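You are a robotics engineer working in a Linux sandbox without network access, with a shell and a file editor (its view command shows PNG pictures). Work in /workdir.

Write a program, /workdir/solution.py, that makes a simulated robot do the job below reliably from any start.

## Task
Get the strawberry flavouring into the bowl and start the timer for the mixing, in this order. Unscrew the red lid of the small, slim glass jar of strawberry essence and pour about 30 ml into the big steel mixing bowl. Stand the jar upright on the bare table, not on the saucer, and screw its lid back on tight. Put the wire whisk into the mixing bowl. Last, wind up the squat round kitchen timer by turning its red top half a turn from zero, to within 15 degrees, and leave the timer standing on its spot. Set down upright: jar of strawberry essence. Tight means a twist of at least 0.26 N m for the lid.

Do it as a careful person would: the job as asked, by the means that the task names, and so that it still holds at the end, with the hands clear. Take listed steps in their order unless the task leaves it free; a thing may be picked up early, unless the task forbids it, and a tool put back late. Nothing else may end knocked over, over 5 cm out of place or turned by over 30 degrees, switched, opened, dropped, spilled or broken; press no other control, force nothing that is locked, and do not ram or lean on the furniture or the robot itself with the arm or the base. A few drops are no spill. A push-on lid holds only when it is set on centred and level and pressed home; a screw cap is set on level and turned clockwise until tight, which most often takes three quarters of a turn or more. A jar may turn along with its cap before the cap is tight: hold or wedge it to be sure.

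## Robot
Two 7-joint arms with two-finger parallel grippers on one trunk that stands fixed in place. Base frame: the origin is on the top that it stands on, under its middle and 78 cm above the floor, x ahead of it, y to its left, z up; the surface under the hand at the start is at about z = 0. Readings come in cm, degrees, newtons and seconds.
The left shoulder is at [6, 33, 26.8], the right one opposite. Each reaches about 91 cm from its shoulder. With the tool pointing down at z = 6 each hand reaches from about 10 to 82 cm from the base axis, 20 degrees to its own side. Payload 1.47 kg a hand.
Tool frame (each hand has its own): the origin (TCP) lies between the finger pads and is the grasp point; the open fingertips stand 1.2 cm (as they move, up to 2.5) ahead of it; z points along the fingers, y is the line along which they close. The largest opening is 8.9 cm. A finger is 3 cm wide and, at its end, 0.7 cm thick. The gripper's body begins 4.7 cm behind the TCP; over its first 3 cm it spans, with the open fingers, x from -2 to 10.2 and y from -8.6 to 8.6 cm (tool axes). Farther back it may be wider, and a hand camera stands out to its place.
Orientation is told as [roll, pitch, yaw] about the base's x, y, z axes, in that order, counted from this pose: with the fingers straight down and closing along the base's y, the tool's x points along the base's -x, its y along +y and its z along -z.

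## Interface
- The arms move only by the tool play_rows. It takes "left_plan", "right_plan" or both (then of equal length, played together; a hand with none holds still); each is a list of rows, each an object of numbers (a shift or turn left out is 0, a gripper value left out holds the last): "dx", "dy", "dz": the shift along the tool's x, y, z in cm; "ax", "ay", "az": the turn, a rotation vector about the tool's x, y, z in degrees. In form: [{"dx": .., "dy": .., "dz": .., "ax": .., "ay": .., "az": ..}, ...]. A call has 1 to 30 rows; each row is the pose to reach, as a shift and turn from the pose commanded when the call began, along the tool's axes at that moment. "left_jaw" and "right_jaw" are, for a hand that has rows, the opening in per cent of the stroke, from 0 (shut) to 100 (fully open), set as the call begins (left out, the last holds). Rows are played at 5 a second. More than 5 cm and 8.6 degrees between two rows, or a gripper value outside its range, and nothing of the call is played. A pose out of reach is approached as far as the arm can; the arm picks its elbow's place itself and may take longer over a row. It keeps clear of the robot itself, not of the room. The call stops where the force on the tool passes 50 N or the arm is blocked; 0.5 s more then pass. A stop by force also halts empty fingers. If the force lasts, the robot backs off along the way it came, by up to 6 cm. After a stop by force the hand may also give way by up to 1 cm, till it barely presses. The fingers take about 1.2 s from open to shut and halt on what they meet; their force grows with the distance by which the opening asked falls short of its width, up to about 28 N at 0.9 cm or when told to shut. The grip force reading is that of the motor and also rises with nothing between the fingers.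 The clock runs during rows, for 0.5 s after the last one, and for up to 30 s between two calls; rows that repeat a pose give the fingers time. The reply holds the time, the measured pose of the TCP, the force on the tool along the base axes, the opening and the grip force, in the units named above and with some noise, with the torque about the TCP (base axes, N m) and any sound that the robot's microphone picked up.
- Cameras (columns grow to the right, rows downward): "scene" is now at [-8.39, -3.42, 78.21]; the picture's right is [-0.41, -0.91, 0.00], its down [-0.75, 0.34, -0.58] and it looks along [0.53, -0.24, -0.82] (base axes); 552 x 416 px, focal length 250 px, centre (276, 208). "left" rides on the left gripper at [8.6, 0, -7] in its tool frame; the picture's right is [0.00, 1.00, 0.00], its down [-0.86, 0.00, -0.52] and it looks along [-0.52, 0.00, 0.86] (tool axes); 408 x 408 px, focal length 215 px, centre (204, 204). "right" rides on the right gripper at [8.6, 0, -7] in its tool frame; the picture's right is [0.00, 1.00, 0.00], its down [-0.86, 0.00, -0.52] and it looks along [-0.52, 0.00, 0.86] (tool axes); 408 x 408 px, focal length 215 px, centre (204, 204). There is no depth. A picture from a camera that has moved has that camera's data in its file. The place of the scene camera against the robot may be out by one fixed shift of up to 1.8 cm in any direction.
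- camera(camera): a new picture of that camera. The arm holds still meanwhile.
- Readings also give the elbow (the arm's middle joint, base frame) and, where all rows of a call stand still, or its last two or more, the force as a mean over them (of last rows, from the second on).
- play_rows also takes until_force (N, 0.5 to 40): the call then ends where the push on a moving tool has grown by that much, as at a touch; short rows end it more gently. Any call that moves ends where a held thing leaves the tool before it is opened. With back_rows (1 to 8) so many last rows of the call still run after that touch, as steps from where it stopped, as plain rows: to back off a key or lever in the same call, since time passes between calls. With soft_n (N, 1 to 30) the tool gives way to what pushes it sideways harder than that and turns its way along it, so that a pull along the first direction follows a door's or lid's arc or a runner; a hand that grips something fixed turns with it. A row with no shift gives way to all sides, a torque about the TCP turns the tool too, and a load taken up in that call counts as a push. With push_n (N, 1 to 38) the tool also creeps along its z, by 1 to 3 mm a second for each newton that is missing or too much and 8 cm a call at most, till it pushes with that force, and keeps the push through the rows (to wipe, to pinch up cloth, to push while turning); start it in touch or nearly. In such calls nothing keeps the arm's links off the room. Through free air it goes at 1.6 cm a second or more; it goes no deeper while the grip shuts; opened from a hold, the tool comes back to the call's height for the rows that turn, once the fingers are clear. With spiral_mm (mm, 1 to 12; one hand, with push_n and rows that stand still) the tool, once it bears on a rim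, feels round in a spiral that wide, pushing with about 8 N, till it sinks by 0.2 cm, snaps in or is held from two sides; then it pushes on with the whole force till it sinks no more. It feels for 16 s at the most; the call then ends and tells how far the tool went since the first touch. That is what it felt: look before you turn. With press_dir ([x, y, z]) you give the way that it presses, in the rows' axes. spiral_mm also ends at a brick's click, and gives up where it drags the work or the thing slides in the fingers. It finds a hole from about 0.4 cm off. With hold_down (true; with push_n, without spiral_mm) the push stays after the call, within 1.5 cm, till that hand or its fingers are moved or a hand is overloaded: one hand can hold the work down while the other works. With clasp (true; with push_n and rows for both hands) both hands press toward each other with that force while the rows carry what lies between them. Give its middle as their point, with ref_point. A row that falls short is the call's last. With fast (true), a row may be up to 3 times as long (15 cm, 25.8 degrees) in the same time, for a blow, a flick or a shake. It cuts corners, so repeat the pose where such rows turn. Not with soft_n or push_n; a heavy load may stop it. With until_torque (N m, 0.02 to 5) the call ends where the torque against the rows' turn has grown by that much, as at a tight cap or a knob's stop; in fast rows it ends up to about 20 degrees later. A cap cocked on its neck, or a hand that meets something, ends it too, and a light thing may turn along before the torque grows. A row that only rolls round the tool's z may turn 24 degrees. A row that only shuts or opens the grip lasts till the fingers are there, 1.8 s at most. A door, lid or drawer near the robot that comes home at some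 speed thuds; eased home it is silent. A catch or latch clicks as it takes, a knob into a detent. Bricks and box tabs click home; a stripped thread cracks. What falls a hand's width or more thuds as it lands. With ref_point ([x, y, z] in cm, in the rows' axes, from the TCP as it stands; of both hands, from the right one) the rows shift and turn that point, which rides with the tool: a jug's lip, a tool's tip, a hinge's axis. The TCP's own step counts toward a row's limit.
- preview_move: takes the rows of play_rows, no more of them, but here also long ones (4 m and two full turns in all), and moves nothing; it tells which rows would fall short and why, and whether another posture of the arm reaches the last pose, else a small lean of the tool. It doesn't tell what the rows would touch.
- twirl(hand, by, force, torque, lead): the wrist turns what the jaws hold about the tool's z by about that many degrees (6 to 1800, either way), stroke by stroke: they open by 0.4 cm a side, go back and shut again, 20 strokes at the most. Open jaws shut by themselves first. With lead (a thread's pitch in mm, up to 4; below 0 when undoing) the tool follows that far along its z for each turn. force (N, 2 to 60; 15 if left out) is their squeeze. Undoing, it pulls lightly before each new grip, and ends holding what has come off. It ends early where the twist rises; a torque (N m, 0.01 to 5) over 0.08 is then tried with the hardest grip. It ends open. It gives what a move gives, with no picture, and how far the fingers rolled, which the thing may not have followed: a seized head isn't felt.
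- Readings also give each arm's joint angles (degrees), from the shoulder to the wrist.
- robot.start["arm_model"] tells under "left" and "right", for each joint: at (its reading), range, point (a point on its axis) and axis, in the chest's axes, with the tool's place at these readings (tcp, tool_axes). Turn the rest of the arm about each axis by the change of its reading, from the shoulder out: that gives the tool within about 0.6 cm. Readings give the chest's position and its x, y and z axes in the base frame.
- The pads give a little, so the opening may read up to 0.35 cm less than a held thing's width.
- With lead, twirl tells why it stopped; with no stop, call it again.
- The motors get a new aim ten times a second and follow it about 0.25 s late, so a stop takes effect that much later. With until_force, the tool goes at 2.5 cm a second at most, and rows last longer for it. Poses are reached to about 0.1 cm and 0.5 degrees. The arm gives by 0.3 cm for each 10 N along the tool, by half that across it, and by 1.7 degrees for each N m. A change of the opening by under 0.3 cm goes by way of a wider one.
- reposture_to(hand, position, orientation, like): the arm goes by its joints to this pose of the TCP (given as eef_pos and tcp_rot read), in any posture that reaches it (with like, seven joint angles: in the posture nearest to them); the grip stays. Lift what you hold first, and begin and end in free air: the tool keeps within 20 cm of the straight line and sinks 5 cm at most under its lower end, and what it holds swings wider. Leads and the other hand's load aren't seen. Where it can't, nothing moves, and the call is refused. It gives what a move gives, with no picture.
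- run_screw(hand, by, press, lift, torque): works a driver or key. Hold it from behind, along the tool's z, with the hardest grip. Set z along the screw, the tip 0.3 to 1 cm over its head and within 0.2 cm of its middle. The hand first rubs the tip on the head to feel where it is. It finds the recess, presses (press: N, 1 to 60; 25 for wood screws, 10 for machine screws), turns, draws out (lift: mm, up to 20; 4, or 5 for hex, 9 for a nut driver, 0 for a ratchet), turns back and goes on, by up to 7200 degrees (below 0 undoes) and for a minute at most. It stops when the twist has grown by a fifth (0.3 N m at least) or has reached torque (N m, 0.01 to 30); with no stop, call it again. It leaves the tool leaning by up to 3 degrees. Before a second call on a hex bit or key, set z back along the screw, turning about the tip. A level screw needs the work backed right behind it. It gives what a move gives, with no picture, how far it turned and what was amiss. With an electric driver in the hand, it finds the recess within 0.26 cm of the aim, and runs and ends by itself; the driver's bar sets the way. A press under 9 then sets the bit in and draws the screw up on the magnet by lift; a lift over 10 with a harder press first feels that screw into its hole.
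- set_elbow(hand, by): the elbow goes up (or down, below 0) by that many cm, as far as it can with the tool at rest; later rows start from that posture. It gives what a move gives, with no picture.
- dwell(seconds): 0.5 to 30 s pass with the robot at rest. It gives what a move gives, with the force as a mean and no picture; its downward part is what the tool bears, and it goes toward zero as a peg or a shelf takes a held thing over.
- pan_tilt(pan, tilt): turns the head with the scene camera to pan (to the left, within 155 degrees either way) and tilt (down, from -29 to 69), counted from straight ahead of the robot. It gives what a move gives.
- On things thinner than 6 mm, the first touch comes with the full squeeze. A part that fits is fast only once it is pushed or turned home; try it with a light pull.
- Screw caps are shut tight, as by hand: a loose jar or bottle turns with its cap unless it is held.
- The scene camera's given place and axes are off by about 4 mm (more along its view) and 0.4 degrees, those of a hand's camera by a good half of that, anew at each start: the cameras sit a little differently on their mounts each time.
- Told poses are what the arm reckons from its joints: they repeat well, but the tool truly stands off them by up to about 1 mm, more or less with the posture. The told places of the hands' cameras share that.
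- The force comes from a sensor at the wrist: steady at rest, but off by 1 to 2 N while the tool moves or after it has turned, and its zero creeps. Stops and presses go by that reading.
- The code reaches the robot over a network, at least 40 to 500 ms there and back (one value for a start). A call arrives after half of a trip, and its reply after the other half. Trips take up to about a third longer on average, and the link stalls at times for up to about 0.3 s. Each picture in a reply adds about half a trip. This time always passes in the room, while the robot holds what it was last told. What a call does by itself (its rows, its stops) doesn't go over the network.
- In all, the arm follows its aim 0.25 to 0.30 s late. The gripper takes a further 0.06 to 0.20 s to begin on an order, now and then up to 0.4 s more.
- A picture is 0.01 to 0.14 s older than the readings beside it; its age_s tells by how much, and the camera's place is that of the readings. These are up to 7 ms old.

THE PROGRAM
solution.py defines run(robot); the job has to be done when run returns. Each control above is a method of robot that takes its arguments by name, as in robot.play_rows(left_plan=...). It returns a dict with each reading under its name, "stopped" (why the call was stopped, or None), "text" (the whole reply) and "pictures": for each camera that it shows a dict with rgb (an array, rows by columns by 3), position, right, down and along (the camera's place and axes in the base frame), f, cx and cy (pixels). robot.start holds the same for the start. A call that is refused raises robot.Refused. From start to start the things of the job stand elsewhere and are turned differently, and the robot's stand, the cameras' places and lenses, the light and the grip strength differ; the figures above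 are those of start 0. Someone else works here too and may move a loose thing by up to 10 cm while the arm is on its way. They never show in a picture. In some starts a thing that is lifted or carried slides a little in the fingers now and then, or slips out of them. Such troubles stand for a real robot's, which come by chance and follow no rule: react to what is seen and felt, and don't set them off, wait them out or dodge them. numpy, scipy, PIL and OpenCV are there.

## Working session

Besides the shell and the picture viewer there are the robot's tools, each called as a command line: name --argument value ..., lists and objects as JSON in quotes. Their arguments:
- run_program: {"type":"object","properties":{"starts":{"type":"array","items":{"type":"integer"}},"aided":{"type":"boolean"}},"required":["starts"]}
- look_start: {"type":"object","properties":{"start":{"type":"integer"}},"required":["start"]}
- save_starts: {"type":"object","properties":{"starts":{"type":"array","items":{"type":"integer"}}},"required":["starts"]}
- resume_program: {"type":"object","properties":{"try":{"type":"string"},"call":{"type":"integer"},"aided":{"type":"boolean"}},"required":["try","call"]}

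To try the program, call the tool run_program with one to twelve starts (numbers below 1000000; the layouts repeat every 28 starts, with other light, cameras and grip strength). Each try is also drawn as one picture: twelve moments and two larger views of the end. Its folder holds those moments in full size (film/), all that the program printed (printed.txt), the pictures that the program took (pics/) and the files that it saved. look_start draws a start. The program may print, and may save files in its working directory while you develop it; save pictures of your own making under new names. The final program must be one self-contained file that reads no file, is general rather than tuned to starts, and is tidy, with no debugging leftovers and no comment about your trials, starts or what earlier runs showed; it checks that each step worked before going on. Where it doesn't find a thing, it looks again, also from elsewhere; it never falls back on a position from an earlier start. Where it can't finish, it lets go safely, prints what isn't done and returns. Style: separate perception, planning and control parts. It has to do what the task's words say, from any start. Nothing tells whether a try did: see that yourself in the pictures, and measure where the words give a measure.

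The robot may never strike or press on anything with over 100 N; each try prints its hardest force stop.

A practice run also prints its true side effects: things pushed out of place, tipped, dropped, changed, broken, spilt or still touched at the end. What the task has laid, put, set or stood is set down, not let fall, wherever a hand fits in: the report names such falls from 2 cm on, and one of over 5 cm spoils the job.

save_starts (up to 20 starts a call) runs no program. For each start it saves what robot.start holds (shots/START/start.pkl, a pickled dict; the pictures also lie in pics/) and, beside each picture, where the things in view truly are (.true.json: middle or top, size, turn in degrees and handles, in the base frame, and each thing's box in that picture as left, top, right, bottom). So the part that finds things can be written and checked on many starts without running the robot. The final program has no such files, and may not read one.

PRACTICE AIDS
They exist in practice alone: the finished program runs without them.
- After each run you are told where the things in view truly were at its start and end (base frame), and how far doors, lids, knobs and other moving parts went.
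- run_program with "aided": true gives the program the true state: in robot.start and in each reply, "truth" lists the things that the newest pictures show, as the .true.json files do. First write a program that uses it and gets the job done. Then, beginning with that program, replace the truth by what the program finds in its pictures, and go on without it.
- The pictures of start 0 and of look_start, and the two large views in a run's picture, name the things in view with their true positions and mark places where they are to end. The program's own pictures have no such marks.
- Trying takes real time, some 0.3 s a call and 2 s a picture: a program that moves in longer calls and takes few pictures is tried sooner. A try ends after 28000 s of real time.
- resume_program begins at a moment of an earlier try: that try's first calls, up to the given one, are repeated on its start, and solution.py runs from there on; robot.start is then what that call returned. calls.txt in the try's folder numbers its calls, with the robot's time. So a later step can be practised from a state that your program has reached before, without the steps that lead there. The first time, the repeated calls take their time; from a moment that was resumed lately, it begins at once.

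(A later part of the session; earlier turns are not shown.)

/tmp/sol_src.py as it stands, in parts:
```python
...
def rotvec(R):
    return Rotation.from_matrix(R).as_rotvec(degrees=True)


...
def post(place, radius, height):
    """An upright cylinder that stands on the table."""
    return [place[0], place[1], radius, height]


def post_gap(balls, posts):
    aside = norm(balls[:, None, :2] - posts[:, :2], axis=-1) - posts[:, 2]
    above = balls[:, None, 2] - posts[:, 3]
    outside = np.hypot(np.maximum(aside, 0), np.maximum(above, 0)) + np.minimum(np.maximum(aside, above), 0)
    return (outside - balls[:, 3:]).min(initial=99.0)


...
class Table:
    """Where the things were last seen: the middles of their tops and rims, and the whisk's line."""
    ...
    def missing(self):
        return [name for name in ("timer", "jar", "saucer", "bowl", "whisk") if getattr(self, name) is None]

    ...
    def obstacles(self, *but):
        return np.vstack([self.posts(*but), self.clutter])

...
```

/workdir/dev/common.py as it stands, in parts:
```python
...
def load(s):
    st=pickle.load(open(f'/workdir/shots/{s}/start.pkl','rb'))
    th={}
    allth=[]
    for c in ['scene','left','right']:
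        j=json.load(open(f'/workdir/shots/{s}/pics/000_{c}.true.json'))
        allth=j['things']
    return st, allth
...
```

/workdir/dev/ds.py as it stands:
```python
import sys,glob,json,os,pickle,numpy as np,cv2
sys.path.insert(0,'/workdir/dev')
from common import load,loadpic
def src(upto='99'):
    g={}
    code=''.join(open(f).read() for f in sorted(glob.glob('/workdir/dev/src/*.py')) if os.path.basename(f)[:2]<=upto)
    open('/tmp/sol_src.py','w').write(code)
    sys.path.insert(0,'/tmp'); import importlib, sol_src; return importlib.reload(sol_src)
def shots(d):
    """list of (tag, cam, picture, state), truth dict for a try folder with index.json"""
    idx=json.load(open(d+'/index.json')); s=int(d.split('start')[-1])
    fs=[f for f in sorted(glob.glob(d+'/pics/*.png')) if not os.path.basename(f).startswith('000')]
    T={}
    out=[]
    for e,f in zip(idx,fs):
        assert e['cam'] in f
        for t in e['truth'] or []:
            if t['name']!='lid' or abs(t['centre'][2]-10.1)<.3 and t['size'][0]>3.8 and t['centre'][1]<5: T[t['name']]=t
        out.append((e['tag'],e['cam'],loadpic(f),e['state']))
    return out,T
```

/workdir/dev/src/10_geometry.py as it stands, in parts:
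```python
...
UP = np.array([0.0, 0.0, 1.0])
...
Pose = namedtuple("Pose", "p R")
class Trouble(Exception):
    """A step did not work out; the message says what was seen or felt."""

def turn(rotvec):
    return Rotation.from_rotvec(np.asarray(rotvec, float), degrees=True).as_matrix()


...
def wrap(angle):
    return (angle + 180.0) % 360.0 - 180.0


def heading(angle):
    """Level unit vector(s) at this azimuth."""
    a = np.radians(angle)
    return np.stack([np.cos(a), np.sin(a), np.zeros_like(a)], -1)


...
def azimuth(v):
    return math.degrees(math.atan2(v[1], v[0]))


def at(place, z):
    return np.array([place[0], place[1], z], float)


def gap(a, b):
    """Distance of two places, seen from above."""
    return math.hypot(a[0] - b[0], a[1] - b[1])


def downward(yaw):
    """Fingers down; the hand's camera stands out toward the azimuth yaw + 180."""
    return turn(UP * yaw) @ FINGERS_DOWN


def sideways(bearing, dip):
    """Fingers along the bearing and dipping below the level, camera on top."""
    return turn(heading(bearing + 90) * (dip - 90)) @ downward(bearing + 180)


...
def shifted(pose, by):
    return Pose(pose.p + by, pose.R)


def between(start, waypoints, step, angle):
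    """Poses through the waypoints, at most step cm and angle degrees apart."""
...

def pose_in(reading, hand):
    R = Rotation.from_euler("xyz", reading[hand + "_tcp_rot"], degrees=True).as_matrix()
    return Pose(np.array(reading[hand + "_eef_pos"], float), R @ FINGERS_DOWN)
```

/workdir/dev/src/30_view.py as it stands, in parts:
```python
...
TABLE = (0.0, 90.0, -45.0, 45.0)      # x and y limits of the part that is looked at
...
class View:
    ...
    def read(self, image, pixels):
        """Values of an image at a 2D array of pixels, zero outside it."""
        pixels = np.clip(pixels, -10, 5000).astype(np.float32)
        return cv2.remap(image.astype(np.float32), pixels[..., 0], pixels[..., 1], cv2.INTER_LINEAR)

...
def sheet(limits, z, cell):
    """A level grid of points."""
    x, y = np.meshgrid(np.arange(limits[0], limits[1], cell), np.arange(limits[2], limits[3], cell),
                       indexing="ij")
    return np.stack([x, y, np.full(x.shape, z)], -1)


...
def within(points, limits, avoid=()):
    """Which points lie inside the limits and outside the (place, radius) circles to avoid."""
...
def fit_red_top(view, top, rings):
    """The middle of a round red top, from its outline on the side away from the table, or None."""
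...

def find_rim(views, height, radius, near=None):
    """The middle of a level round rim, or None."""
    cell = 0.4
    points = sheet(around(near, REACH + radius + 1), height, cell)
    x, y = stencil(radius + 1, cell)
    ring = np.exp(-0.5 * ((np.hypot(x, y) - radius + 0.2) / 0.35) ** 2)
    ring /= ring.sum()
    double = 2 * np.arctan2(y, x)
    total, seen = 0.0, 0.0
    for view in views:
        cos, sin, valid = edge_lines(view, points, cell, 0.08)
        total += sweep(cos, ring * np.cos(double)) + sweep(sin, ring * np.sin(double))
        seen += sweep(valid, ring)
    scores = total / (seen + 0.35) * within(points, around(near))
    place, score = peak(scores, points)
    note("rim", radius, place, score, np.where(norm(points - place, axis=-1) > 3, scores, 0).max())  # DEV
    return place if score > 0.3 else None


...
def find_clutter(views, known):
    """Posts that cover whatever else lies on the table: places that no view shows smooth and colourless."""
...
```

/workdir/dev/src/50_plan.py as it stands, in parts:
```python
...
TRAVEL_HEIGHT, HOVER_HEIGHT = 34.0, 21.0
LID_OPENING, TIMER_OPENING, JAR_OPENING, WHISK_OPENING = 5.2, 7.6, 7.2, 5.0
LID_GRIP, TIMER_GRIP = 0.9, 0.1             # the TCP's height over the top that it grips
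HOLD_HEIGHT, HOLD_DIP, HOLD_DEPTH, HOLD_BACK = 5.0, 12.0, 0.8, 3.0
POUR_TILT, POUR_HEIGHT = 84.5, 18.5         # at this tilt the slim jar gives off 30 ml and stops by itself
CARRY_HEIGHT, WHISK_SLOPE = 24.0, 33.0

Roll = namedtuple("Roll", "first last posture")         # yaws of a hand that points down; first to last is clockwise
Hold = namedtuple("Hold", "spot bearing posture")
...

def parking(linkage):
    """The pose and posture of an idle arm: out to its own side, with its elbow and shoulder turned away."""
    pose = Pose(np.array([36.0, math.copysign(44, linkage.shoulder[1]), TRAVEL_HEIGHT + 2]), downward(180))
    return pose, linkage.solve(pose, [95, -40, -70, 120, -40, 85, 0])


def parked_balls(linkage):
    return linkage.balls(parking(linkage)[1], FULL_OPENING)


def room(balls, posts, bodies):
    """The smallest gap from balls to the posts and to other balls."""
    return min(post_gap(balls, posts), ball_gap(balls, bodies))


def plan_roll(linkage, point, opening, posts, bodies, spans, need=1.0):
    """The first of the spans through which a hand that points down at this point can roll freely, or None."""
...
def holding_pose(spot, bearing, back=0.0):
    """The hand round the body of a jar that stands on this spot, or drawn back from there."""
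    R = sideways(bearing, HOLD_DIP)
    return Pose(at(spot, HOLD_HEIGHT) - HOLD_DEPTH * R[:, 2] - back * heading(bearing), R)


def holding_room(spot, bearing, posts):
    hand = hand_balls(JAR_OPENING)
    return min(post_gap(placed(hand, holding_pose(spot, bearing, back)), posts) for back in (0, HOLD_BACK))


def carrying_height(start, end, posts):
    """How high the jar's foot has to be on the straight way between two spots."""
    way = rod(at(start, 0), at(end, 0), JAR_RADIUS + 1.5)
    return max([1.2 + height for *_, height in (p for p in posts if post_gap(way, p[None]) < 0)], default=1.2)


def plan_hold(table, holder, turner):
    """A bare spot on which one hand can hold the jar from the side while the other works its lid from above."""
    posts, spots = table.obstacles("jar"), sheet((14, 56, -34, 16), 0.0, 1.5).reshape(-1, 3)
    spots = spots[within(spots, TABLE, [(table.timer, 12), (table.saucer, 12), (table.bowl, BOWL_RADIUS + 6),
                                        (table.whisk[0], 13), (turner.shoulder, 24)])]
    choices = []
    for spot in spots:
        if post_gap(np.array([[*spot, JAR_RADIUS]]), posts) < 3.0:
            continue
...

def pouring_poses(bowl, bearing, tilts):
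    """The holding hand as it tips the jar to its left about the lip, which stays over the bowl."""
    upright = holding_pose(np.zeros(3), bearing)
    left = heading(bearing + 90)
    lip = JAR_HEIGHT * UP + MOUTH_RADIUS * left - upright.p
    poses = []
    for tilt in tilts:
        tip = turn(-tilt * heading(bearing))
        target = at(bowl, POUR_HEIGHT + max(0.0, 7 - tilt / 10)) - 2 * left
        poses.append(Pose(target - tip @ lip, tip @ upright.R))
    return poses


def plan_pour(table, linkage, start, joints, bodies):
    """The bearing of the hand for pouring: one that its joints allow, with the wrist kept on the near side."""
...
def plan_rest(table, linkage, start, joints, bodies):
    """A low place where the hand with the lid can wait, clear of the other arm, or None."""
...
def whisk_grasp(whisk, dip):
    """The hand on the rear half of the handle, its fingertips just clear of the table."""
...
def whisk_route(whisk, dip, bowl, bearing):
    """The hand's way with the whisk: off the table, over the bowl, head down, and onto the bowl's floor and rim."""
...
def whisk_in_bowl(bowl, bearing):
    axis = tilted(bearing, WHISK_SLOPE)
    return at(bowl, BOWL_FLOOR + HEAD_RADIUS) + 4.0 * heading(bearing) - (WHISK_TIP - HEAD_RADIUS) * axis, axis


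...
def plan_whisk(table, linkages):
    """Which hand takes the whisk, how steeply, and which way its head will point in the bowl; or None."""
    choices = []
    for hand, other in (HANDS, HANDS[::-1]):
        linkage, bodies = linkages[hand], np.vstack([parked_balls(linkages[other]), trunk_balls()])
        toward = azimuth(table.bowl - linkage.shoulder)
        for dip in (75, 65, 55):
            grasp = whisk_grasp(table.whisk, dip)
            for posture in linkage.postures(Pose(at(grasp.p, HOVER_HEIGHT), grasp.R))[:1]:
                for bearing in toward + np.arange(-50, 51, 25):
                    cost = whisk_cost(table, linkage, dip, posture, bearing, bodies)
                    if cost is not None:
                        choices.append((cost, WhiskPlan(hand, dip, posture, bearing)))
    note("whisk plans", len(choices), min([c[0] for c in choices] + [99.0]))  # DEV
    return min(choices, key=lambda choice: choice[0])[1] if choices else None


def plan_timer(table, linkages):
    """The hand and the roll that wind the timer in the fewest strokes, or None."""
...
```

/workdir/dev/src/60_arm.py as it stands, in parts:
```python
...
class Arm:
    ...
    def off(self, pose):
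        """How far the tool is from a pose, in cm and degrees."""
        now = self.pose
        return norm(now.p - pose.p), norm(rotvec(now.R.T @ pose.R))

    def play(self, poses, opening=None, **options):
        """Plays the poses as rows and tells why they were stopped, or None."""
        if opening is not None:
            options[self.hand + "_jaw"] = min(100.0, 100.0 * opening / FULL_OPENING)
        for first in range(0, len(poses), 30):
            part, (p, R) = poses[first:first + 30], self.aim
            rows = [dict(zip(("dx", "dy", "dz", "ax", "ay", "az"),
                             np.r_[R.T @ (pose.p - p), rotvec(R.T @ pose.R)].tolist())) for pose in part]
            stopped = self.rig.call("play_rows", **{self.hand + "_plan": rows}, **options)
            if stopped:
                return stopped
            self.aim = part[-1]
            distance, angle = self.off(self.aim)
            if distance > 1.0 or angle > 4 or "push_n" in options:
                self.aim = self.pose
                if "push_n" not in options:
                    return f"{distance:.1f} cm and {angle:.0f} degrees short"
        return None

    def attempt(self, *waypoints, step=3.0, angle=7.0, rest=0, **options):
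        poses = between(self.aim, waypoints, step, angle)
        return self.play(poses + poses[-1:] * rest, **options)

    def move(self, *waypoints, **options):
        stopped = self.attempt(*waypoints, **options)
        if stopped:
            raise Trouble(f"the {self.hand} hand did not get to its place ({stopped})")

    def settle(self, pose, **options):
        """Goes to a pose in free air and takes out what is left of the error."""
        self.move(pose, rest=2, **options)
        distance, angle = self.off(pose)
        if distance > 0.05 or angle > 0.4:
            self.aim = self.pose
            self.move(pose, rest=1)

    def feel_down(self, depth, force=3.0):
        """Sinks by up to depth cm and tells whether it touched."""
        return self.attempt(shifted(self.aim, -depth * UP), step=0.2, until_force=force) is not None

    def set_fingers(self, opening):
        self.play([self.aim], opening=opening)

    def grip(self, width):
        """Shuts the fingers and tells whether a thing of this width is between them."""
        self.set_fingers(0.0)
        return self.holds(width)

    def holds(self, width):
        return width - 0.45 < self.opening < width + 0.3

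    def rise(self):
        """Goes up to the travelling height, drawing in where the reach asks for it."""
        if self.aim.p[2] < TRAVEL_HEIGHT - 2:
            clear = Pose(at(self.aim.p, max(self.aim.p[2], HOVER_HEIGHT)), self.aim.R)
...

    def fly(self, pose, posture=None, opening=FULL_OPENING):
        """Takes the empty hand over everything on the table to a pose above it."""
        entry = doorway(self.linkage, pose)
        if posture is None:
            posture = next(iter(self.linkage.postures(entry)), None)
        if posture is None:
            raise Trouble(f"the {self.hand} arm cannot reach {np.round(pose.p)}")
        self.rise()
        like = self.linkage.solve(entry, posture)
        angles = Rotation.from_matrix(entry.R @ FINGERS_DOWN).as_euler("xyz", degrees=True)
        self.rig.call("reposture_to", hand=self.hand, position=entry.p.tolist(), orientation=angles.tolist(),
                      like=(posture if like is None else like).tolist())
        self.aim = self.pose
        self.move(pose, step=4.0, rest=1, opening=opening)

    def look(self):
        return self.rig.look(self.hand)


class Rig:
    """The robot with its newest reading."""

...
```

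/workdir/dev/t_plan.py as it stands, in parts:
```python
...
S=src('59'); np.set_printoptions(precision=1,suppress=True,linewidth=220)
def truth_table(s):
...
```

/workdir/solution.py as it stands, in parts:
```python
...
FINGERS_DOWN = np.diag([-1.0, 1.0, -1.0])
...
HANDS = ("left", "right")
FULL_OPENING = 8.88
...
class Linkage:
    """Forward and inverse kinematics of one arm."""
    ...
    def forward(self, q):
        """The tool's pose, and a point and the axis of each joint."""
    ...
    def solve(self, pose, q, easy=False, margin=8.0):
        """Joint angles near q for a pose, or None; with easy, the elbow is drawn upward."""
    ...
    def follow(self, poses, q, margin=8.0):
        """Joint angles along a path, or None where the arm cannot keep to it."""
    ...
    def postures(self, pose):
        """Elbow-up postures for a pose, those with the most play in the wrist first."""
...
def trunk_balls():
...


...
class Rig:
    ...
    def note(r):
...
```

```bash
cd /workdir; export OMP_NUM_THREADS=1; python - <<'E'
s=open('dev/src/50_plan.py').read()
s=s.replace("return pose, linkage.solve(pose, [95, -40, -70, 120, -40, 85, 0])","return pose, linkage.solve(pose, [125, -25, -120, 115, -30, 70, 0])")
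s=s.replace("math.copysign(44, linkage.shoulder[1])","math.copysign(42, linkage.shoulder[1])")
i=s.index('def plan_hold'); j=s.index('def pouring_poses')
s=s[:i]+'''def holding_choices(table, holder, turner):
    """Spots and bearings for holding the jar with room round the hand, the best first."""
    posts, spots = table.obstacles("jar"), sheet((14, 56, -34, 16), 0.0, 1.5).reshape(-1, 3)
    spots = spots[within(spots, TABLE, [(table.timer, 11), (table.saucer, 11.5), (table.bowl, BOWL_RADIUS + 6),
                                        (table.whisk[0], 12), (turner.shoulder, 24)])]
    choices = []
    for spot in spots:
        if post_gap(np.array([[*spot, JAR_RADIUS]]), posts) < 2.5:
            continue
        nearby = posts[norm(posts[:, :2] - spot[:2], axis=1) < 40 + posts[:, 2]]
        cost = (0.04 * gap(spot, table.jar) + 0.25 * carrying_height(table.jar, spot, table.posts("jar"))
                + 0.15 * max(0, 31 - gap(spot, turner.shoulder)) + 0.3 * max(0, 14 - gap(spot, table.timer)))
        for bearing in range(-180, -89, 10):
            if 28 < gap(spot - 25 * heading(bearing), holder.shoulder) < 57:
                free = holding_room(spot, bearing, nearby)
                if free > 0.8:
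                    choices.append((cost - min(free, 3.5), spot, bearing))
    return [choice[1:] for choice in sorted(choices, key=lambda choice: choice[0])]


def plan_hold(table, holder, turner):
    """A bare spot on which one hand can hold the jar from the side while the other works its lid from above."""
    posts, best = table.obstacles("jar"), (0, None)
    for rank, (spot, bearing) in enumerate(holding_choices(table, holder, turner)[:150]):
        back = holding_pose(spot, bearing, HOLD_BACK)
        entry = shifted(back, HOVER_HEIGHT * UP)
        posture = next(iter(holder.postures(entry)), None)
        track = posture is not None and holder.follow(between(entry, [back, holding_pose(spot, bearing)], 6, 10), posture)
        balls = holder.balls(track[-1], 2 * JAR_RADIUS) if track else None
        if track and room(balls, posts, trunk_balls()) > 0.8:
            roll = plan_lid_roll(table, turner, at(spot, CAPPED_HEIGHT), balls)
            if roll and roll.first - roll.last > best[0]:
                best = roll.first - roll.last, Hold(spot, bearing, posture)
        if best[0] >= (50 if rank < 20 else 30):
            break
    if best[1]: note("hold", best[1].spot, best[1].bearing, rank, best[0], float(holding_room(*best[1][:2], posts)))  # DEV
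    return best[1]


def plan_lid_roll(table, linkage, top, other_arm):
    return plan_roll(linkage, top + LID_GRIP * UP, LID_OPENING, table.obstacles("jar", "saucer"),
                     np.vstack([other_arm, trunk_balls()]), (90, 75, 65, 55, 45, 35))


'''+s[j:]
s=s.replace("for dip in (75, 65, 55):","for dip in (75, 65, 55, 47):")
open('dev/src/50_plan.py','w').write(s)
s=open('dev/src/60_arm.py').read()
s=s.replace('''    def look(self):
        return self.rig.look(self.hand)
''','''    def park(self):
        pose, posture = parking(self.linkage)
        if self.off(pose)[0] > 2.0:
            self.fly(pose, posture)

    def look(self):
        return self.rig.look(self.hand)
''')
s=s.replace('''        self.move(pose, step=4.0, rest=1, opening=opening)
''','''        self.move(pose, step=4.0, rest=1, opening=opening)
''')
open('dev/src/60_arm.py','w').write(s)
s=open('dev/src/10_geometry.py').read()
s=s.replace('''def pose_in(''','''def rolling(point, first, last, step, lead=0.0):
    """Poses of a hand that points down and rolls from yaw to yaw, rising by lead cm for each left turn."""
    yaws = np.linspace(first, last, 1 + max(1, math.ceil(abs(last - first) / step)))[1:]
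    return [Pose(point + UP * lead * (yaw - first) / 360, downward(yaw)) for yaw in yaws]


def yaw_of(pose, near):
    """The yaw of a hand that points down, counted so that it is closest to near."""
    return near + wrap(azimuth(pose.R[:, 1]) - 90 - near)


def pose_in(''')
open('dev/src/10_geometry.py','w').write(s)
s=open('dev/src/30_view.py').read()
s=s.replace('''def find_rim(''','''def without_bias(sightings, yaws):
    """The true place and the camera's own error, which turns with the hand, from sightings at two yaws."""
    (a, b), (u, v) = [complex(*place[:2]) for place in sightings], np.exp(1j * np.radians(yaws))
    bias = (a - b) / (u - v)
    return np.array([(a - u * bias).real, (a - u * bias).imag, sightings[0][2]]), abs(bias)


def find_rim(''')
open('dev/src/30_view.py','w').write(s)
E
cat > dev/src/70_job.py <<'E'

# ---------------------------------------------------------------- control: the job

STATIONS = [                          # where the left and the right hand look from
    (((22, 20, 38), downward(0)), ((22, -20, 38), downward(0))),
    (((52, 14, 38), sideways(-10, 82)), ((54, -18, 38), sideways(10, 82))),
    (((58, 20, 38), sideways(0, 68)), ((44, -24, 38), sideways(50, 80))),
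    (((36, 16, 38), downward(90)), ((36, -16, 38), downward(-90))),
]
RINGS = {"jar": LID_RINGS, "timer": TIMER_RINGS}
SNUG, TIGHT = 0.16, 0.42              # twists at which the lid is taken to be home, and tight
WINDING, WINDING_PUSH = 182.0, 12.0   # the push keeps the timer's base from turning along


class Job:
    def __init__(self, robot):
        self.rig, self.table = Rig(robot), Table()
        self.arms = self.rig.arms
        self.holder, self.turner = self.arms["left"], self.arms["right"]
        self.linkages = {hand: arm.linkage for hand, arm in self.arms.items()}
        self.hold = self.roll = self.seat = None

    # ------------------------------------------------ looking

    def look_from(self, station):
        for hand, (place, R) in zip(HANDS, station):
            self.arms[hand].fly(Pose(np.array(place, float), R))
        return [self.rig.look(camera) for camera in (*HANDS, "scene")]

    def survey(self):
        """Finds all things, from as many stations as it takes."""
        views = self.look_from(STATIONS[0])
        for station in STATIONS[1:]:
            views += self.look_from(station)[:2]
            for name in self.table.missing():
                self.table.spot(name, views, anywhere=True)
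            if not self.table.missing():
                robot = [post(linkage.shoulder, 8, 0) for linkage in self.linkages.values()] + [post((0, 0), 6, 0)]
                self.table.clutter = find_clutter(views, np.vstack([self.table.posts(), robot]))
                return
        raise Trouble("not found: " + ", ".join(self.table.missing()))

    def search(self, name):
        """Looks for a thing that is not where it was, with both hands free."""
        views = []
        for station in STATIONS:
            views += self.look_from(station)
            if len(views) > 3 and self.table.spot(name, views, anywhere=True):
                return
        raise Trouble(f"the {name} is not to be seen")

    def sight(self, arm, name):
        """The middle of a red top as the hand's camera sees it, or None."""
        view = arm.look()
        top = fit_red_top(view, getattr(self.table, name), RINGS[name])
        if top is None and self.table.spot(name, [view]):
            top = fit_red_top(view, getattr(self.table, name), RINGS[name])
        return top

    def close_in(self, arm, name, roll, yaw, height, opening):
        """Lowers the open hand round a red top, and tells whether that was where the roll was planned for."""
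        planned = getattr(self.table, name)
        above, yaws = at(planned, HOVER_HEIGHT), (roll.first, max(roll.last, roll.first - 90))
        arm.fly(Pose(above, downward(yaws[0])), roll.posture, opening)
        first = self.sight(arm, name)
        arm.play(rolling(above, *yaws, 20) + [Pose(above, downward(yaws[1]))])
        second = self.sight(arm, name)
        if first is None or second is None:
            if first is None and second is None:
                raise Lost(name)
            return False
        top, bias = without_bias((first, second), yaws)
        note("centred", name, top, float(bias))  # DEV
        setattr(self.table, name, top if bias < 1.0 else second)
        if bias > 1.0 or gap(top, planned) > 1.5:
            return False
        arm.play(rolling(at(top, HOVER_HEIGHT), yaws[1], yaw, 20))
        arm.move(Pose(top + (height + 3) * UP, downward(yaw)), rest=1)
        seen = self.sight(arm, name)
        if seen is None or gap(seen, top) > 1.0 or arm.attempt(
                Pose(top + height * UP, downward(yaw)), step=0.5, rest=2, until_force=6):
            arm.move(Pose(at(arm.aim.p, HOVER_HEIGHT), arm.aim.R))
            return False
        return True

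    # ------------------------------------------------ the jar

    def move_jar(self):
        """Takes the jar by its lid to a bare spot where the other hand can hold it."""
        table, arm = self.table, self.turner
        self.holder.park()
        roll = plan_lid_roll(table, arm.linkage, table.jar, self.holder.balls())
        if roll is None:
            raise Trouble("no room to take the jar by its lid")
        if not self.close_in(arm, "jar", roll, roll.last, LID_GRIP - 0.2, LID_OPENING + 1):
            return False
        self.hold = plan_hold(table, self.holder.linkage, arm.linkage)
        if self.hold is None:
            raise Trouble("no bare spot with room to hold the jar")
        spot, start = self.hold.spot, arm.aim
        height = CAPPED_HEIGHT + LID_GRIP + carrying_height(table.jar, spot, table.posts("jar"))
        carried = arm.grip(2 * LID_RADIUS)
        if carried:
            arm.move(Pose(at(start.p, height), start.R), Pose(at(spot, height), start.R), step=1.5, rest=1)
            carried = arm.holds(2 * LID_RADIUS) and arm.feel_down(height - CAPPED_HEIGHT + 0.2)
            table.stand_jar(spot)
        arm.set_fingers(LID_OPENING + 1)
        arm.move(Pose(at(arm.aim.p, HOVER_HEIGHT), start.R))
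        return carried

    def hold_jar(self):
        """Takes the standing jar by its body."""
        arm, (spot, bearing, posture) = self.holder, self.hold
        back = holding_pose(spot, bearing, HOLD_BACK)
        self.turner.park()
        arm.fly(shifted(back, HOVER_HEIGHT * UP), posture, JAR_OPENING)
        for height in (9.0, 0.0):
            stopped = arm.attempt(shifted(back, height * UP), rest=1, until_force=None if height else 8)
            seen = self.sight(arm, "jar")
            if stopped or seen is None or gap(seen, spot) > 1.0:
                break
        else:
            if not arm.attempt(holding_pose(spot, bearing), step=0.5, rest=2, until_force=8) and arm.grip(2 * JAR_RADIUS):
                return True
        self.release_jar()
        return False

    def release_jar(self):
        back = holding_pose(self.hold.spot, self.hold.bearing, HOLD_BACK)
        self.holder.set_fingers(JAR_OPENING)
        self.holder.move(Pose(at(back.p, self.holder.aim.p[2]), back.R), shifted(back, HOVER_HEIGHT * UP))

    def reach_lid(self):
        self.roll = plan_lid_roll(self.table, self.turner.linkage, self.table.jar, self.holder.balls())
        if self.roll is None:
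            raise Trouble("no room to turn the lid")
        return self.close_in(self.turner, "jar", self.roll, self.roll.last, LID_GRIP, LID_OPENING)

    def regrip_lid(self, point, yaw):
        arm = self.turner
        arm.set_fingers(LID_OPENING)
        arm.play(rolling(point, yaw_of(arm.aim, yaw), yaw, 20) + [Pose(point, downward(yaw))])
        if not arm.grip(2 * LID_RADIUS):
            raise Trouble(f"the fingers shut to {arm.opening:.1f} cm instead of on the lid")

    def unscrew(self):
        """Turns the lid stroke by stroke, until a light pull finds it free."""
        arm, (first, last, _), point, turned = self.turner, self.roll, self.table.jar + LID_GRIP * UP, 0.0
        while turned < 900:
            self.regrip_lid(point, last)
            stroke = rolling(point, last, first, 5, THREAD_PITCH)
            if arm.play(stroke + stroke[-1:] * 2):
                raise Trouble("the lid would not turn")
            point, turned, slack = stroke[-1].p, turned + first - last, arm.lift
            if turned > 180:
                arm.move(shifted(stroke[-1], 0.4 * UP), step=0.15, rest=3)
                note("pull", float(turned), float(arm.lift - slack))  # DEV
                if arm.lift > slack - 2.5 and not arm.attempt(shifted(stroke[-1], 2.0 * UP), step=0.3, until_force=8):
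                    self.seat = stroke[-1]
                    arm.move(shifted(self.seat, 5 * UP))
                    return
                arm.move(stroke[-1])
        raise Trouble("the lid does not come off")

    def open_jar(self):
        self.insist("jar", lambda: self.move_jar() and self.hold_jar())
        self.holder.look()  # DEV
        self.insist("jar", self.reach_lid)
        self.unscrew()

    def pour(self):
        table, arm = self.table, self.holder
        raised = shifted(arm.aim, (BOWL_HEIGHT + 3.5) * UP)
        joints = arm.linkage.solve(raised, arm.joints)
        bearing = plan_pour(table, arm.linkage, raised, joints, trunk_balls())
        if bearing is None:
            raise Trouble("the bowl is out of reach for pouring")
        track = arm.linkage.follow(between(raised, pouring_poses(table.bowl, bearing, (0, 45, POUR_TILT)), 8, 20), joints)
        swept = np.vstack([arm.linkage.balls(q, arm.opening) for q in [arm.joints, joints] + track])
        rest = plan_rest(table, self.turner.linkage, self.turner.aim, self.turner.joints, swept)
        if rest is None:
            raise Trouble("no place for the lid to wait")
        self.turner.move(Pose(at(rest.p, self.turner.aim.p[2]), rest.R), rest, step=2)
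        self.turner.look()  # DEV
        self.mouth_view = arm.look()
        arm.move(raised, step=2)
        for _ in range(3):
            before = table.bowl
            arm.move(*pouring_poses(before, bearing, [0]), step=2, angle=4, rest=1)
            if table.spot("bowl", [arm.look(), self.rig.look("scene")]) and gap(table.bowl, before) < 2.0:
                break
        else:
            raise Trouble("the bowl is not under the jar")
        if not arm.holds(2 * JAR_RADIUS):
            raise Trouble("the jar has left the hand")
        tilts = [*range(7, 70, 7), *np.linspace(70, POUR_TILT, 16)]
        arm.play(pouring_poses(before, bearing, tilts + [POUR_TILT] * 5))
        arm.look()  # DEV
        self.rig.call("dwell", seconds=4.0)
        arm.look()  # DEV
        arm.play(pouring_poses(before, bearing, np.linspace(POUR_TILT, 0, 14)[1:]))
        self.rig.call("dwell", seconds=2.0)
        arm.look(); self.rig.look("scene")  # DEV

    def stand_jar(self):
        arm, pose = self.holder, holding_pose(self.hold.spot, self.hold.bearing)
        arm.move(shifted(pose, (BOWL_HEIGHT + 3.5) * UP), shifted(pose, 3 * UP), step=2, angle=4)
        arm.settle(shifted(pose, 2 * UP))
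        if not arm.feel_down(3.0):
            raise Trouble("the jar did not meet the table")
        note("stood", arm.pose.p - pose.p)  # DEV
        arm.settle(Pose(at(pose.p, arm.aim.p[2]), pose.R))
        arm.look()  # DEV

    def close_jar(self):
        arm, (first, last, _) = self.turner, self.roll
        arm.move(Pose(at(arm.aim.p, self.seat.p[2] + 5), self.seat.R), shifted(self.seat, 5 * UP), step=2)
        arm.settle(shifted(self.seat, 2.2 * UP))
        arm.look(); self.holder.look()  # DEV
        arm.feel_down(2.8, 4.0)
        note("seat", arm.pose.p - self.seat.p)  # DEV
        if arm.pose.p[2] > self.seat.p[2] + 0.4:
            arm.play([arm.aim] * 2, push_n=8, spiral_mm=4)
            note("spiral", arm.pose.p - self.seat.p)  # DEV
        turned, point = 0.0, arm.pose.p
        while turned < 900:
            self.regrip_lid(point, first)
            self.rig.call("dwell", seconds=0.5); slack = arm.twist
            stopped = arm.play(rolling(point, first, last, 4), push_n=4, until_torque=SNUG)
            yaw, point = yaw_of(arm.pose, first), at(point, arm.pose.p[2])
            turned += first - yaw
            note("screw", float(turned), float(arm.twist - slack), arm.pose.p - self.seat.p)  # DEV
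            if stopped:
                self.regrip_lid(point, first)
                self.rig.call("dwell", seconds=0.5); slack = arm.twist
                for yaw in np.arange(first - 3, last, -3):
                    arm.move(Pose(point, downward(yaw)), rest=1)
                    note("tighten", float(first - yaw), float(arm.twist - slack), self.holder.twist)  # DEV
                    if arm.twist - slack > TIGHT:
                        break
                else:
                    continue
                break
        else:
            raise Trouble("the lid does not get tight")
        arm.set_fingers(LID_OPENING)
        arm.move(Pose(at(point, HOVER_HEIGHT), arm.aim.R))
        arm.park()
        self.sight(self.holder, "jar")  # DEV
        self.release_jar()

    # ------------------------------------------------ the whisk

    def take_whisk(self):
        table = self.table
        plan = plan_whisk(table, self.linkages)
        if plan is None:
            raise Trouble("neither hand can take the whisk to the bowl")
        note("whisk plan", plan.hand, plan.dip, float(plan.bearing))  # DEV
        arm = self.arms[plan.hand]
        self.other(arm).park()
        grasp = whisk_grasp(table.whisk, plan.dip)
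        arm.fly(Pose(at(grasp.p, HOVER_HEIGHT), grasp.R), plan.posture)
        for height in (11.0, None):
            if not table.spot("whisk", [arm.look()]) and height:
                raise Lost("whisk")
            planned, grasp = grasp, whisk_grasp(table.whisk, plan.dip)
            if gap(planned.p, grasp.p) > 2.5:
                return None
            if height:
                arm.move(Pose(at(grasp.p, height), grasp.R), rest=1)
        arm.move(shifted(grasp, 3 * UP), opening=WHISK_OPENING, rest=1)
        if not arm.attempt(grasp, step=0.5, rest=1, until_force=6) and arm.grip(2 * HANDLE_RADIUS):
            return plan
        arm.set_fingers(WHISK_OPENING)
        arm.move(Pose(at(grasp.p, HOVER_HEIGHT), grasp.R))
        return None

    def place_whisk(self):
        table = self.table
        plan = self.insist("whisk", self.take_whisk)
        arm, lying = self.arms[plan.hand], table.whisk
        route = whisk_route(lying, plan.dip, table.bowl, plan.bearing)
        arm.look()  # DEV
        arm.move(route[0], step=1.0)
        arm.move(*route[1:3], step=2.0, angle=4, rest=1)
        table.spot("bowl", [arm.look(), self.rig.look("scene")])
        route = whisk_route(lying, plan.dip, table.bowl, plan.bearing)
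        arm.move(*route[2:4], shifted(route[4], 3 * UP), step=1.5, angle=4, rest=1)
        arm.look()  # DEV
        touched = arm.feel_down(4.5, 2.0)
        note("whisk down", touched, arm.pose.p - route[4].p)  # DEV
        arm.set_fingers(3.6)
        arm.look()  # DEV
        arm.move(shifted(arm.aim, -7 * arm.aim.R[:, 2]), step=1.0)
        table.whisk = whisk_in_bowl(table.bowl, plan.bearing)
        arm.move(shifted(arm.aim, 6 * UP), opening=FULL_OPENING, rest=2)
        arm.look(); self.rig.look("scene")  # DEV

    # ------------------------------------------------ the timer

    def reach_timer(self):
        plan = plan_timer(self.table, self.linkages)
        if plan is None:
            raise Trouble("no room to take the timer")
        arm, roll = self.arms[plan[0]], plan[1]
        self.other(arm).park()
        return (arm, roll) if self.close_in(arm, "timer", roll, roll.first, TIMER_GRIP, TIMER_OPENING) else None

    def wind_timer(self):
        arm, (first, last, _) = self.insist("timer", self.reach_timer)
        point, wound = self.table.timer + TIMER_GRIP * UP, 0.0
        for remaining in range(math.ceil(WINDING / (first - last)), 0, -1):
            arm.play(rolling(point, yaw_of(arm.aim, (first + last) / 2), first, 20) + [Pose(point, downward(first))])
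            if not arm.grip(2 * TIMER_RADIUS):
                raise Trouble(f"the fingers shut to {arm.opening:.1f} cm instead of on the timer")
            start = yaw_of(arm.pose, first)
            end = start - (WINDING - wound) / remaining
            arm.play([arm.aim] * 5, push_n=WINDING_PUSH)
            arm.play([arm.aim] * 2 + rolling(arm.aim.p, start, end, 7.5) + [Pose(arm.aim.p, downward(end))] * 2, push_n=WINDING_PUSH)
            wound += start - yaw_of(arm.pose, end)
            note("wound", float(wound))  # DEV
            arm.set_fingers(TIMER_OPENING)
        arm.move(Pose(at(point, HOVER_HEIGHT), arm.aim.R))
        self.sight(arm, "timer")
        arm.rise()

    # ------------------------------------------------ running

    def other(self, arm):
        return self.turner if arm is self.holder else self.holder

    def insist(self, name, step):
        """Repeats a step that gives nothing when its thing was not where it was expected."""
        for _ in range(5):
            try:
                result = step()
            except Lost:
                self.search(name)
                continue
            if result:
                return result
        raise Trouble(f"could not get hold of the {name}")


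def run(robot):
    job = Job(robot)
    steps = [("find the things", job.survey), ("unscrew the lid", job.open_jar), ("pour the essence", job.pour),
             ("stand the jar", job.stand_jar), ("screw the lid on", job.close_jar),
             ("put the whisk into the bowl", job.place_whisk), ("wind the timer", job.wind_timer)]
    for done, (_, step) in enumerate(steps):
        try:
            note("STEP", _)  # DEV
            step()
        except Trouble as trouble:
            print(f"Stopped: {trouble}. Not done: " + "; ".join(name for name, _ in steps[done:]) + ".")
            return
E
python - <<'E'
s=open('/workdir/dev/src/10_geometry.py').read()
s=s.replace('''def turn(''','''class Lost(Trouble):
    """A thing is not in sight near its last place."""


def turn(''',1)
open('/workdir/dev/src/10_geometry.py','w').write(s)
s=open('/workdir/dev/src/60_arm.py').read()
s=s.replace('''        if opening is not None:
            options[''','''        options = {name: value for name, value in options.items() if value is not None}
        if opening is not None:
            options[''')
open('/workdir/dev/src/60_arm.py','w').write(s)
E
cat > dev/wrap.py <<'E'


class _Spy:
    NAMES = {'jar of strawberry essence': 'jar', 'steel mixing bowl': 'bowl', 'whisk': 'whisk', 'dial': 'dial', 'kitchen timer': 'timer', 'lid': 'lid', 'saucer': 'saucer'}
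    def __init__(s, robot):
        import json
        s.r, s.start, s.Refused, s.n, s.T, s.idx, s.last = robot, robot.start, robot.Refused, 0, {}, [], robot.start
        s.f = open('log.txt', 'w'); LOGFILE.append(s.f); s.truth(robot.start)
    def truth(s, r):
        for t in r.get('truth') or []:
            k = s.NAMES.get(t['name'])
            if k is None or (k == 'lid' and t['size'][0] < 3.8 and t['centre'][1] > 5): continue
            v = (t['centre'], t.get('yaw', t.get('now')), t.get('tilt'))
            if s.T.get(k) != v: s.T[k] = v; print('    T', k, *v, file=s.f)
    def __getattr__(s, name):
        def call(**k):
            import json
            try: r = getattr(s.r, name)(**k)
            except s.Refused as e:
                s.n += 1; print(s.n, name, 'REFUSED', e, file=s.f, flush=True); raise
            s.n += 1
            if name == 'camera':
                print(s.n, 'pic', k['camera'], file=s.f)
                s.idx.append(dict(tag=str(s.n), cam=k['camera'], truth=r.get('truth'), state={a: b for a, b in s.last.items() if a not in ('pictures', 'truth', 'text', 'arm_model')}))
                json.dump(s.idx, open('index.json', 'w'))
            elif 'time' in r:
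                s.last = r
                hs = [h for h in HANDS if h + '_plan' in k or k.get('hand') == h] or []
                o = {a: (round(b, 2) if isinstance(b, float) else b) for a, b in k.items() if a not in ('left_plan', 'right_plan', 'like', 'position', 'orientation', 'hand')}
                print(s.n, r['time'], name[:4], o or '', *[f"{h[0].upper()} {r[h+'_eef_pos']} {r[h+'_tcp_rot']} w{r[h+'_gripper_width']} g{r[h+'_grasp_force']} F{r.get(h+'_mean force') or r[h+'_wrist_force']} M{r[h+'_moment']} q{[round(x) for x in r[h+'_joint angles']]}".replace(', ', ',') for h in hs], file=s.f)
            if r.get('stopped'): print('    STOP', r['stopped'][:150], file=s.f)
            x = [l for l in r['text'].split('\n') if l and not l.startswith(('time', 'left_', 'right_', 'chest', 'head', 'taken', 'stopped')) and 'joints allow' not in l]
            if x and name != 'camera': print('    TEXT', x, file=s.f)
            s.truth(r); s.f.flush()
            return r
        return call

_run = run
def run(robot):
    _run(_Spy(robot))
E
cat > dev/build.sh <<'E'
#!/bin/bash
# build.sh dev | final
cd /workdir
if [ "$1" = final ]; then cat dev/src/*.py | grep -v '# DEV$' > solution.py; else cat dev/src/*.py dev/wrap.py > solution.py; fi
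python -m py_compile solution.py && wc -l solution.py
E
chmod +x dev/build.sh; dev/build.sh dev; timeout 500 python dev/t_plan.py 2 8 11 12 13 15 19 20 27| sed 's/  */ /g'; python -c "
import sys; sys.path.insert(0,'dev')
from t_plan import *
st,_=load(0)
for h in S.HANDS: l=S.Linkage(st,h); q=S.parking(l)[1]; print(q,l.forward(q)[1][3])"
```

```text
1370 solution.py
2 jar [ 32.7 -23. ] tm [29.1 -8. ] bowl [ 56.7 -15. ] S [14. -1.] -160 room 1.9 carry 3.2 roll 416 341 pour -70 bottle 17.7 [124. 62. -67.] rest [ 29. -23.] whisk ('right', 65, 20) 30 3.09 timer ('right', 322, 185) 3.95 [0. 1. 1. 0.]
8 jar [ 28.5 -23. ] tm [27.4 1.6] bowl [ 57.2 -18.1] S [ 35. -11.5] -120 room 1.8 carry 3.2 roll 107 62 pour -70 bottle 13.2 [124. 57. -68.] rest [ 32. -26.] whisk ('right', 75, -9) 17 1.76 timer ('left', 214, 185) 3.04 [4. 0. 1. 0.]
11 jar [ 25.6 -23. ] tm [21.7 0.7] bowl [ 58.6 -21.4] S [ 35. -14.5] -110 room 3.0 carry 3.2 roll 112 57 pour -70 bottle 14.0 [124. 53. -67.] rest [ 17. -11.] whisk ('right', 75, 12) 15 1.87 timer ('right', 340, 185) 2.11 [0. 0. 1. 0.]
12 jar [ 30. -27.4] tm [24.3 -9.4] bowl [ 54.1 -21.6] S [33.5 0.5] -160 room 0.8 carry 3.2 roll 391 336 pour -70 bottle 5.4 [129. 53. -73.] rest [ 26. -17.] whisk ('right', 75, -12) 5 6.55 timer ('left', 203, 185) 2.26 [2. 0. 1. 0.]
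13 jar [ 38.5 -23. ] tm [26.4 -0.4] bowl [ 68. -21.2] S [ 45.5 -11.5] -120 room 2.7 carry 3.2 roll 99 54 pour -80 bottle 12.7 [101. 62. -45.] rest [ 41. -26.] whisk ('right', 55, 11) 18 3.82 timer ('right', 333, 185) 6.34 [4. 0. 1. 0.]
15 jar [ 30. -27.6] tm [21.1 -6.2] bowl [ 55.4 -21.4] S [ 33.5 -14.5] -120 room 1.0 carry 3.2 roll 104 59 pour -70 bottle 15.5 [128. 54. -71.] rest [ 32. -32.] whisk ('right', 75, -12) 25 1.85 timer ('right', 351, 185) 3.84 [5. 0. 1. 0.]
19 jar [ 26.8 -23. ] tm [ 7.6 -19.2] bowl [ 60.9 -22.2] S [24.5 -7. ] -170 room 4.2 carry 3.2 roll 394 329 pour -70 bottle 9.7 [123. 53. -63.] rest [ 29. -26.] whisk ('right', 75, 11) 14 1.83 timer None 1.83 [1. 1. 1. 1.]
20 jar [ 35. -14.8] tm [42.7 10.9] bowl [70.8 -7.1] S [21.5 0.5] -180 room 3.5 carry 3.2 roll 405 315 pour -70 bottle 8.2 [110. 70. -52.] rest [ 29. -20.] whisk ('right', 65, 22) 10 26.08 timer ('left', 239, 185) 9.87 [1. 1. 0. 0.]
27 jar [ 35. -23.] tm [22.8 0.8] bowl [ 62.9 -17.5] S [33.5 -7. ] -150 room 3.6 carry 3.2 roll 383 348 pour -70 bottle 12.5 [118. 57. -62.] rest [ 32. -23.] whisk ('right', 65, -10) 23 3.10 timer ('right', 354, 185) 2.82 [4. 0. 1. 0.]
[  92.8   51.3 -139.   121.6   31.3  100.   -52.7] [ 8.4 12.5 48.2]
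[  92.8   51.3 -139.   121.6   31.3  100.   -52.7] [  8.4 -12.5  48.2]
```

```bash
cd /workdir; export OMP_NUM_THREADS=1; wc -l dev/src/*; cat > /tmp/d.py <<'E'
import sys; sys.path.insert(0,'/workdir/dev')
from t_plan import *
from scipy.optimize import least_squares
st,tb,_=truth_table(1); L={h:S.Linkage(st,h) for h in S.HANDS}
R=L['right']
for j1 in (70,80,90):
  for p in ((40,-40,37),(34,-42,37),(40,-34,37)):
    f=lambda x:(lambda t:np.r_[t.p-p,S.rotvec(t.R@S.downward(180).T)])(R.forward(np.r_[j1,x])[0])
    r=least_squares(f,[-40,-55,115,-35,95,0]); q=np.r_[j1,r.x]; print(p,q.round(),round(r.cost,2),R.forward(q)[1][3])
E
python /tmp/d.py
```

```text
   10 dev/src/00_head.py
    7 dev/src/01_dev.py
   15 dev/src/05_things.py
   98 dev/src/10_geometry.py
  132 dev/src/20_body.py
  261 dev/src/30_view.py
   62 dev/src/40_table.py
  240 dev/src/50_plan.py
  148 dev/src/60_arm.py
  357 dev/src/70_job.py
 1330 total
(40, -40, 37) [ 70. -51. -47. 114. -36. 103.  27.] 0.0 [  2.6 -53.7  47.9]
(34, -42, 37) [ 70. -66. -40. 120. -40. 114.  33.] 0.0 [  0.6 -57.7  42.5]
(40, -34, 37) [ 70. -45. -44. 116. -30.  98.  31.] 0.0 [  3.2 -51.4  50.1]
(40, -40, 37) [ 80. -60. -47. 113. -42. 110.  34.] 0.0 [  5.7 -56.8  44.6]
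(34, -42, 37) [ 80. -73. -39. 119. -44. 121.  40.] 0.0 [  4.6 -60.   39.3]
(40, -34, 37) [ 80. -53. -46. 115. -36. 104.  38.] 0.0 [  6.1 -54.5  47.4]
(40, -40, 37) [ 90. -69. -45. 112. -49. 118.  41.] 0.0 [  9.7 -59.   40.9]
(34, -42, 37) [ 90. -80. -36. 117. -48. 129.  48.] 0.0 [  9.1 -61.1  36. ]
(40, -34, 37) [ 90. -61. -46. 114. -43. 111.  45.] 0.0 [  9.8 -56.9  44.1]
```

```bash
cd /workdir; export OMP_NUM_THREADS=1; python - <<'E'
s=open('dev/src/50_plan.py').read()
i=s.index('def parking('); j=s.index('def room(')
s=s[:i]+'''def parked_balls(linkage):
    return linkage.balls(PARKED, FULL_OPENING)


'''+s[j:]
s=s.replace('''CARRY_HEIGHT, WHISK_SLOPE = 24.0, 33.0
''','''CARRY_HEIGHT, WHISK_SLOPE = 24.0, 33.0
PARKED = np.array([75.0, -52, -46, 115, -36, 104, 32])  # an idle arm: high on its own side, elbow and shoulder out
''')
open('dev/src/50_plan.py','w').write(s)
s=open('dev/src/60_arm.py').read()
s=s.replace('''        pose, posture = parking(self.linkage)
        if self.off(pose)[0] > 2.0:
            self.fly(pose, posture)
''','''        if np.abs(self.joints - PARKED).max() > 10:
            self.rise()
            self.reposture(self.linkage.forward(PARKED)[0], PARKED)
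''')
i=s.index("        like = self.linkage.solve(entry"); j=s.index("    def park(")
s=s[:i]+'''        like = self.linkage.solve(entry, posture)
        self.reposture(entry, posture if like is None else like)
        self.move(pose, step=4.0, rest=1, opening=opening)

    def reposture(self, pose, like):
        angles = Rotation.from_matrix(pose.R @ FINGERS_DOWN).as_euler("xyz", degrees=True)
        stopped = self.rig.call("reposture_to", hand=self.hand, position=pose.p.tolist(),
                                orientation=angles.tolist(), like=like.tolist())
        self.aim = self.pose
        if stopped:
            raise Trouble(f"the {self.hand} arm was stopped on its way ({stopped})")

'''+s[j:]
open('dev/src/60_arm.py','w').write(s)
E
dev/build.sh dev; timeout 500 python dev/t_plan.py 1 9 19 | sed 's/  */ /g'; python -c "
import sys; sys.path.insert(0,'dev')
from t_plan import *
st,_=load(0)
for h in S.HANDS: l=S.Linkage(st,h); print(l.forward(S.PARKED)[0])"; python -m pyflakes solution.py 2>/dev/null | head
```

```text
1370 solution.py
1 jar [ 30.5 -18. ] tm [ 13.2 -15.4] bowl [ 54.5 -10. ] S [23. -4.] -150 room 3.8 carry 3.2 roll 400 345 pour -70 bottle 16.7 [122. 68. -68.] rest [ 29. -23.] whisk ('right', 55, 0) 18 3.51 timer ('left', 189, 185) 2.78 [1. 0. 0. 0.]
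9 jar [ 27.6 -23. ] tm [ 10.1 -17.2] bowl [ 53.5 -18.5] S [24.5 -7. ] -160 room 3.5 carry 3.2 roll 394 339 pour -70 bottle 12.9 [129. 59. -71.] rest [ 29. -26.] whisk ('right', 75, -8) 31 1.74 timer ('left', 205, 95) 2.75 [1. 0. 1. 0.]
19 jar [ 26.8 -23. ] tm [ 7.6 -19.2] bowl [ 60.9 -22.2] S [24.5 -7. ] -170 room 4.2 carry 3.2 roll 394 329 pour -70 bottle 9.7 [123. 53. -63.] rest [ 29. -26.] whisk ('right', 75, 11) 22 1.83 timer ('left', 247, 50) 1.26 [1. 1. 1. 1.]
Pose(p=array([39.7, 36.7, 37.2]), R=array([[ 1., -0., -0.],
       [-0., -1.,  0.],
       [-0., -0., -1.]]))
Pose(p=array([ 39.7, -36.7,  37.2]), R=array([[ 1.,  0., -0.],
       [ 0., -1., -0.],
       [-0.,  0., -1.]]))
```

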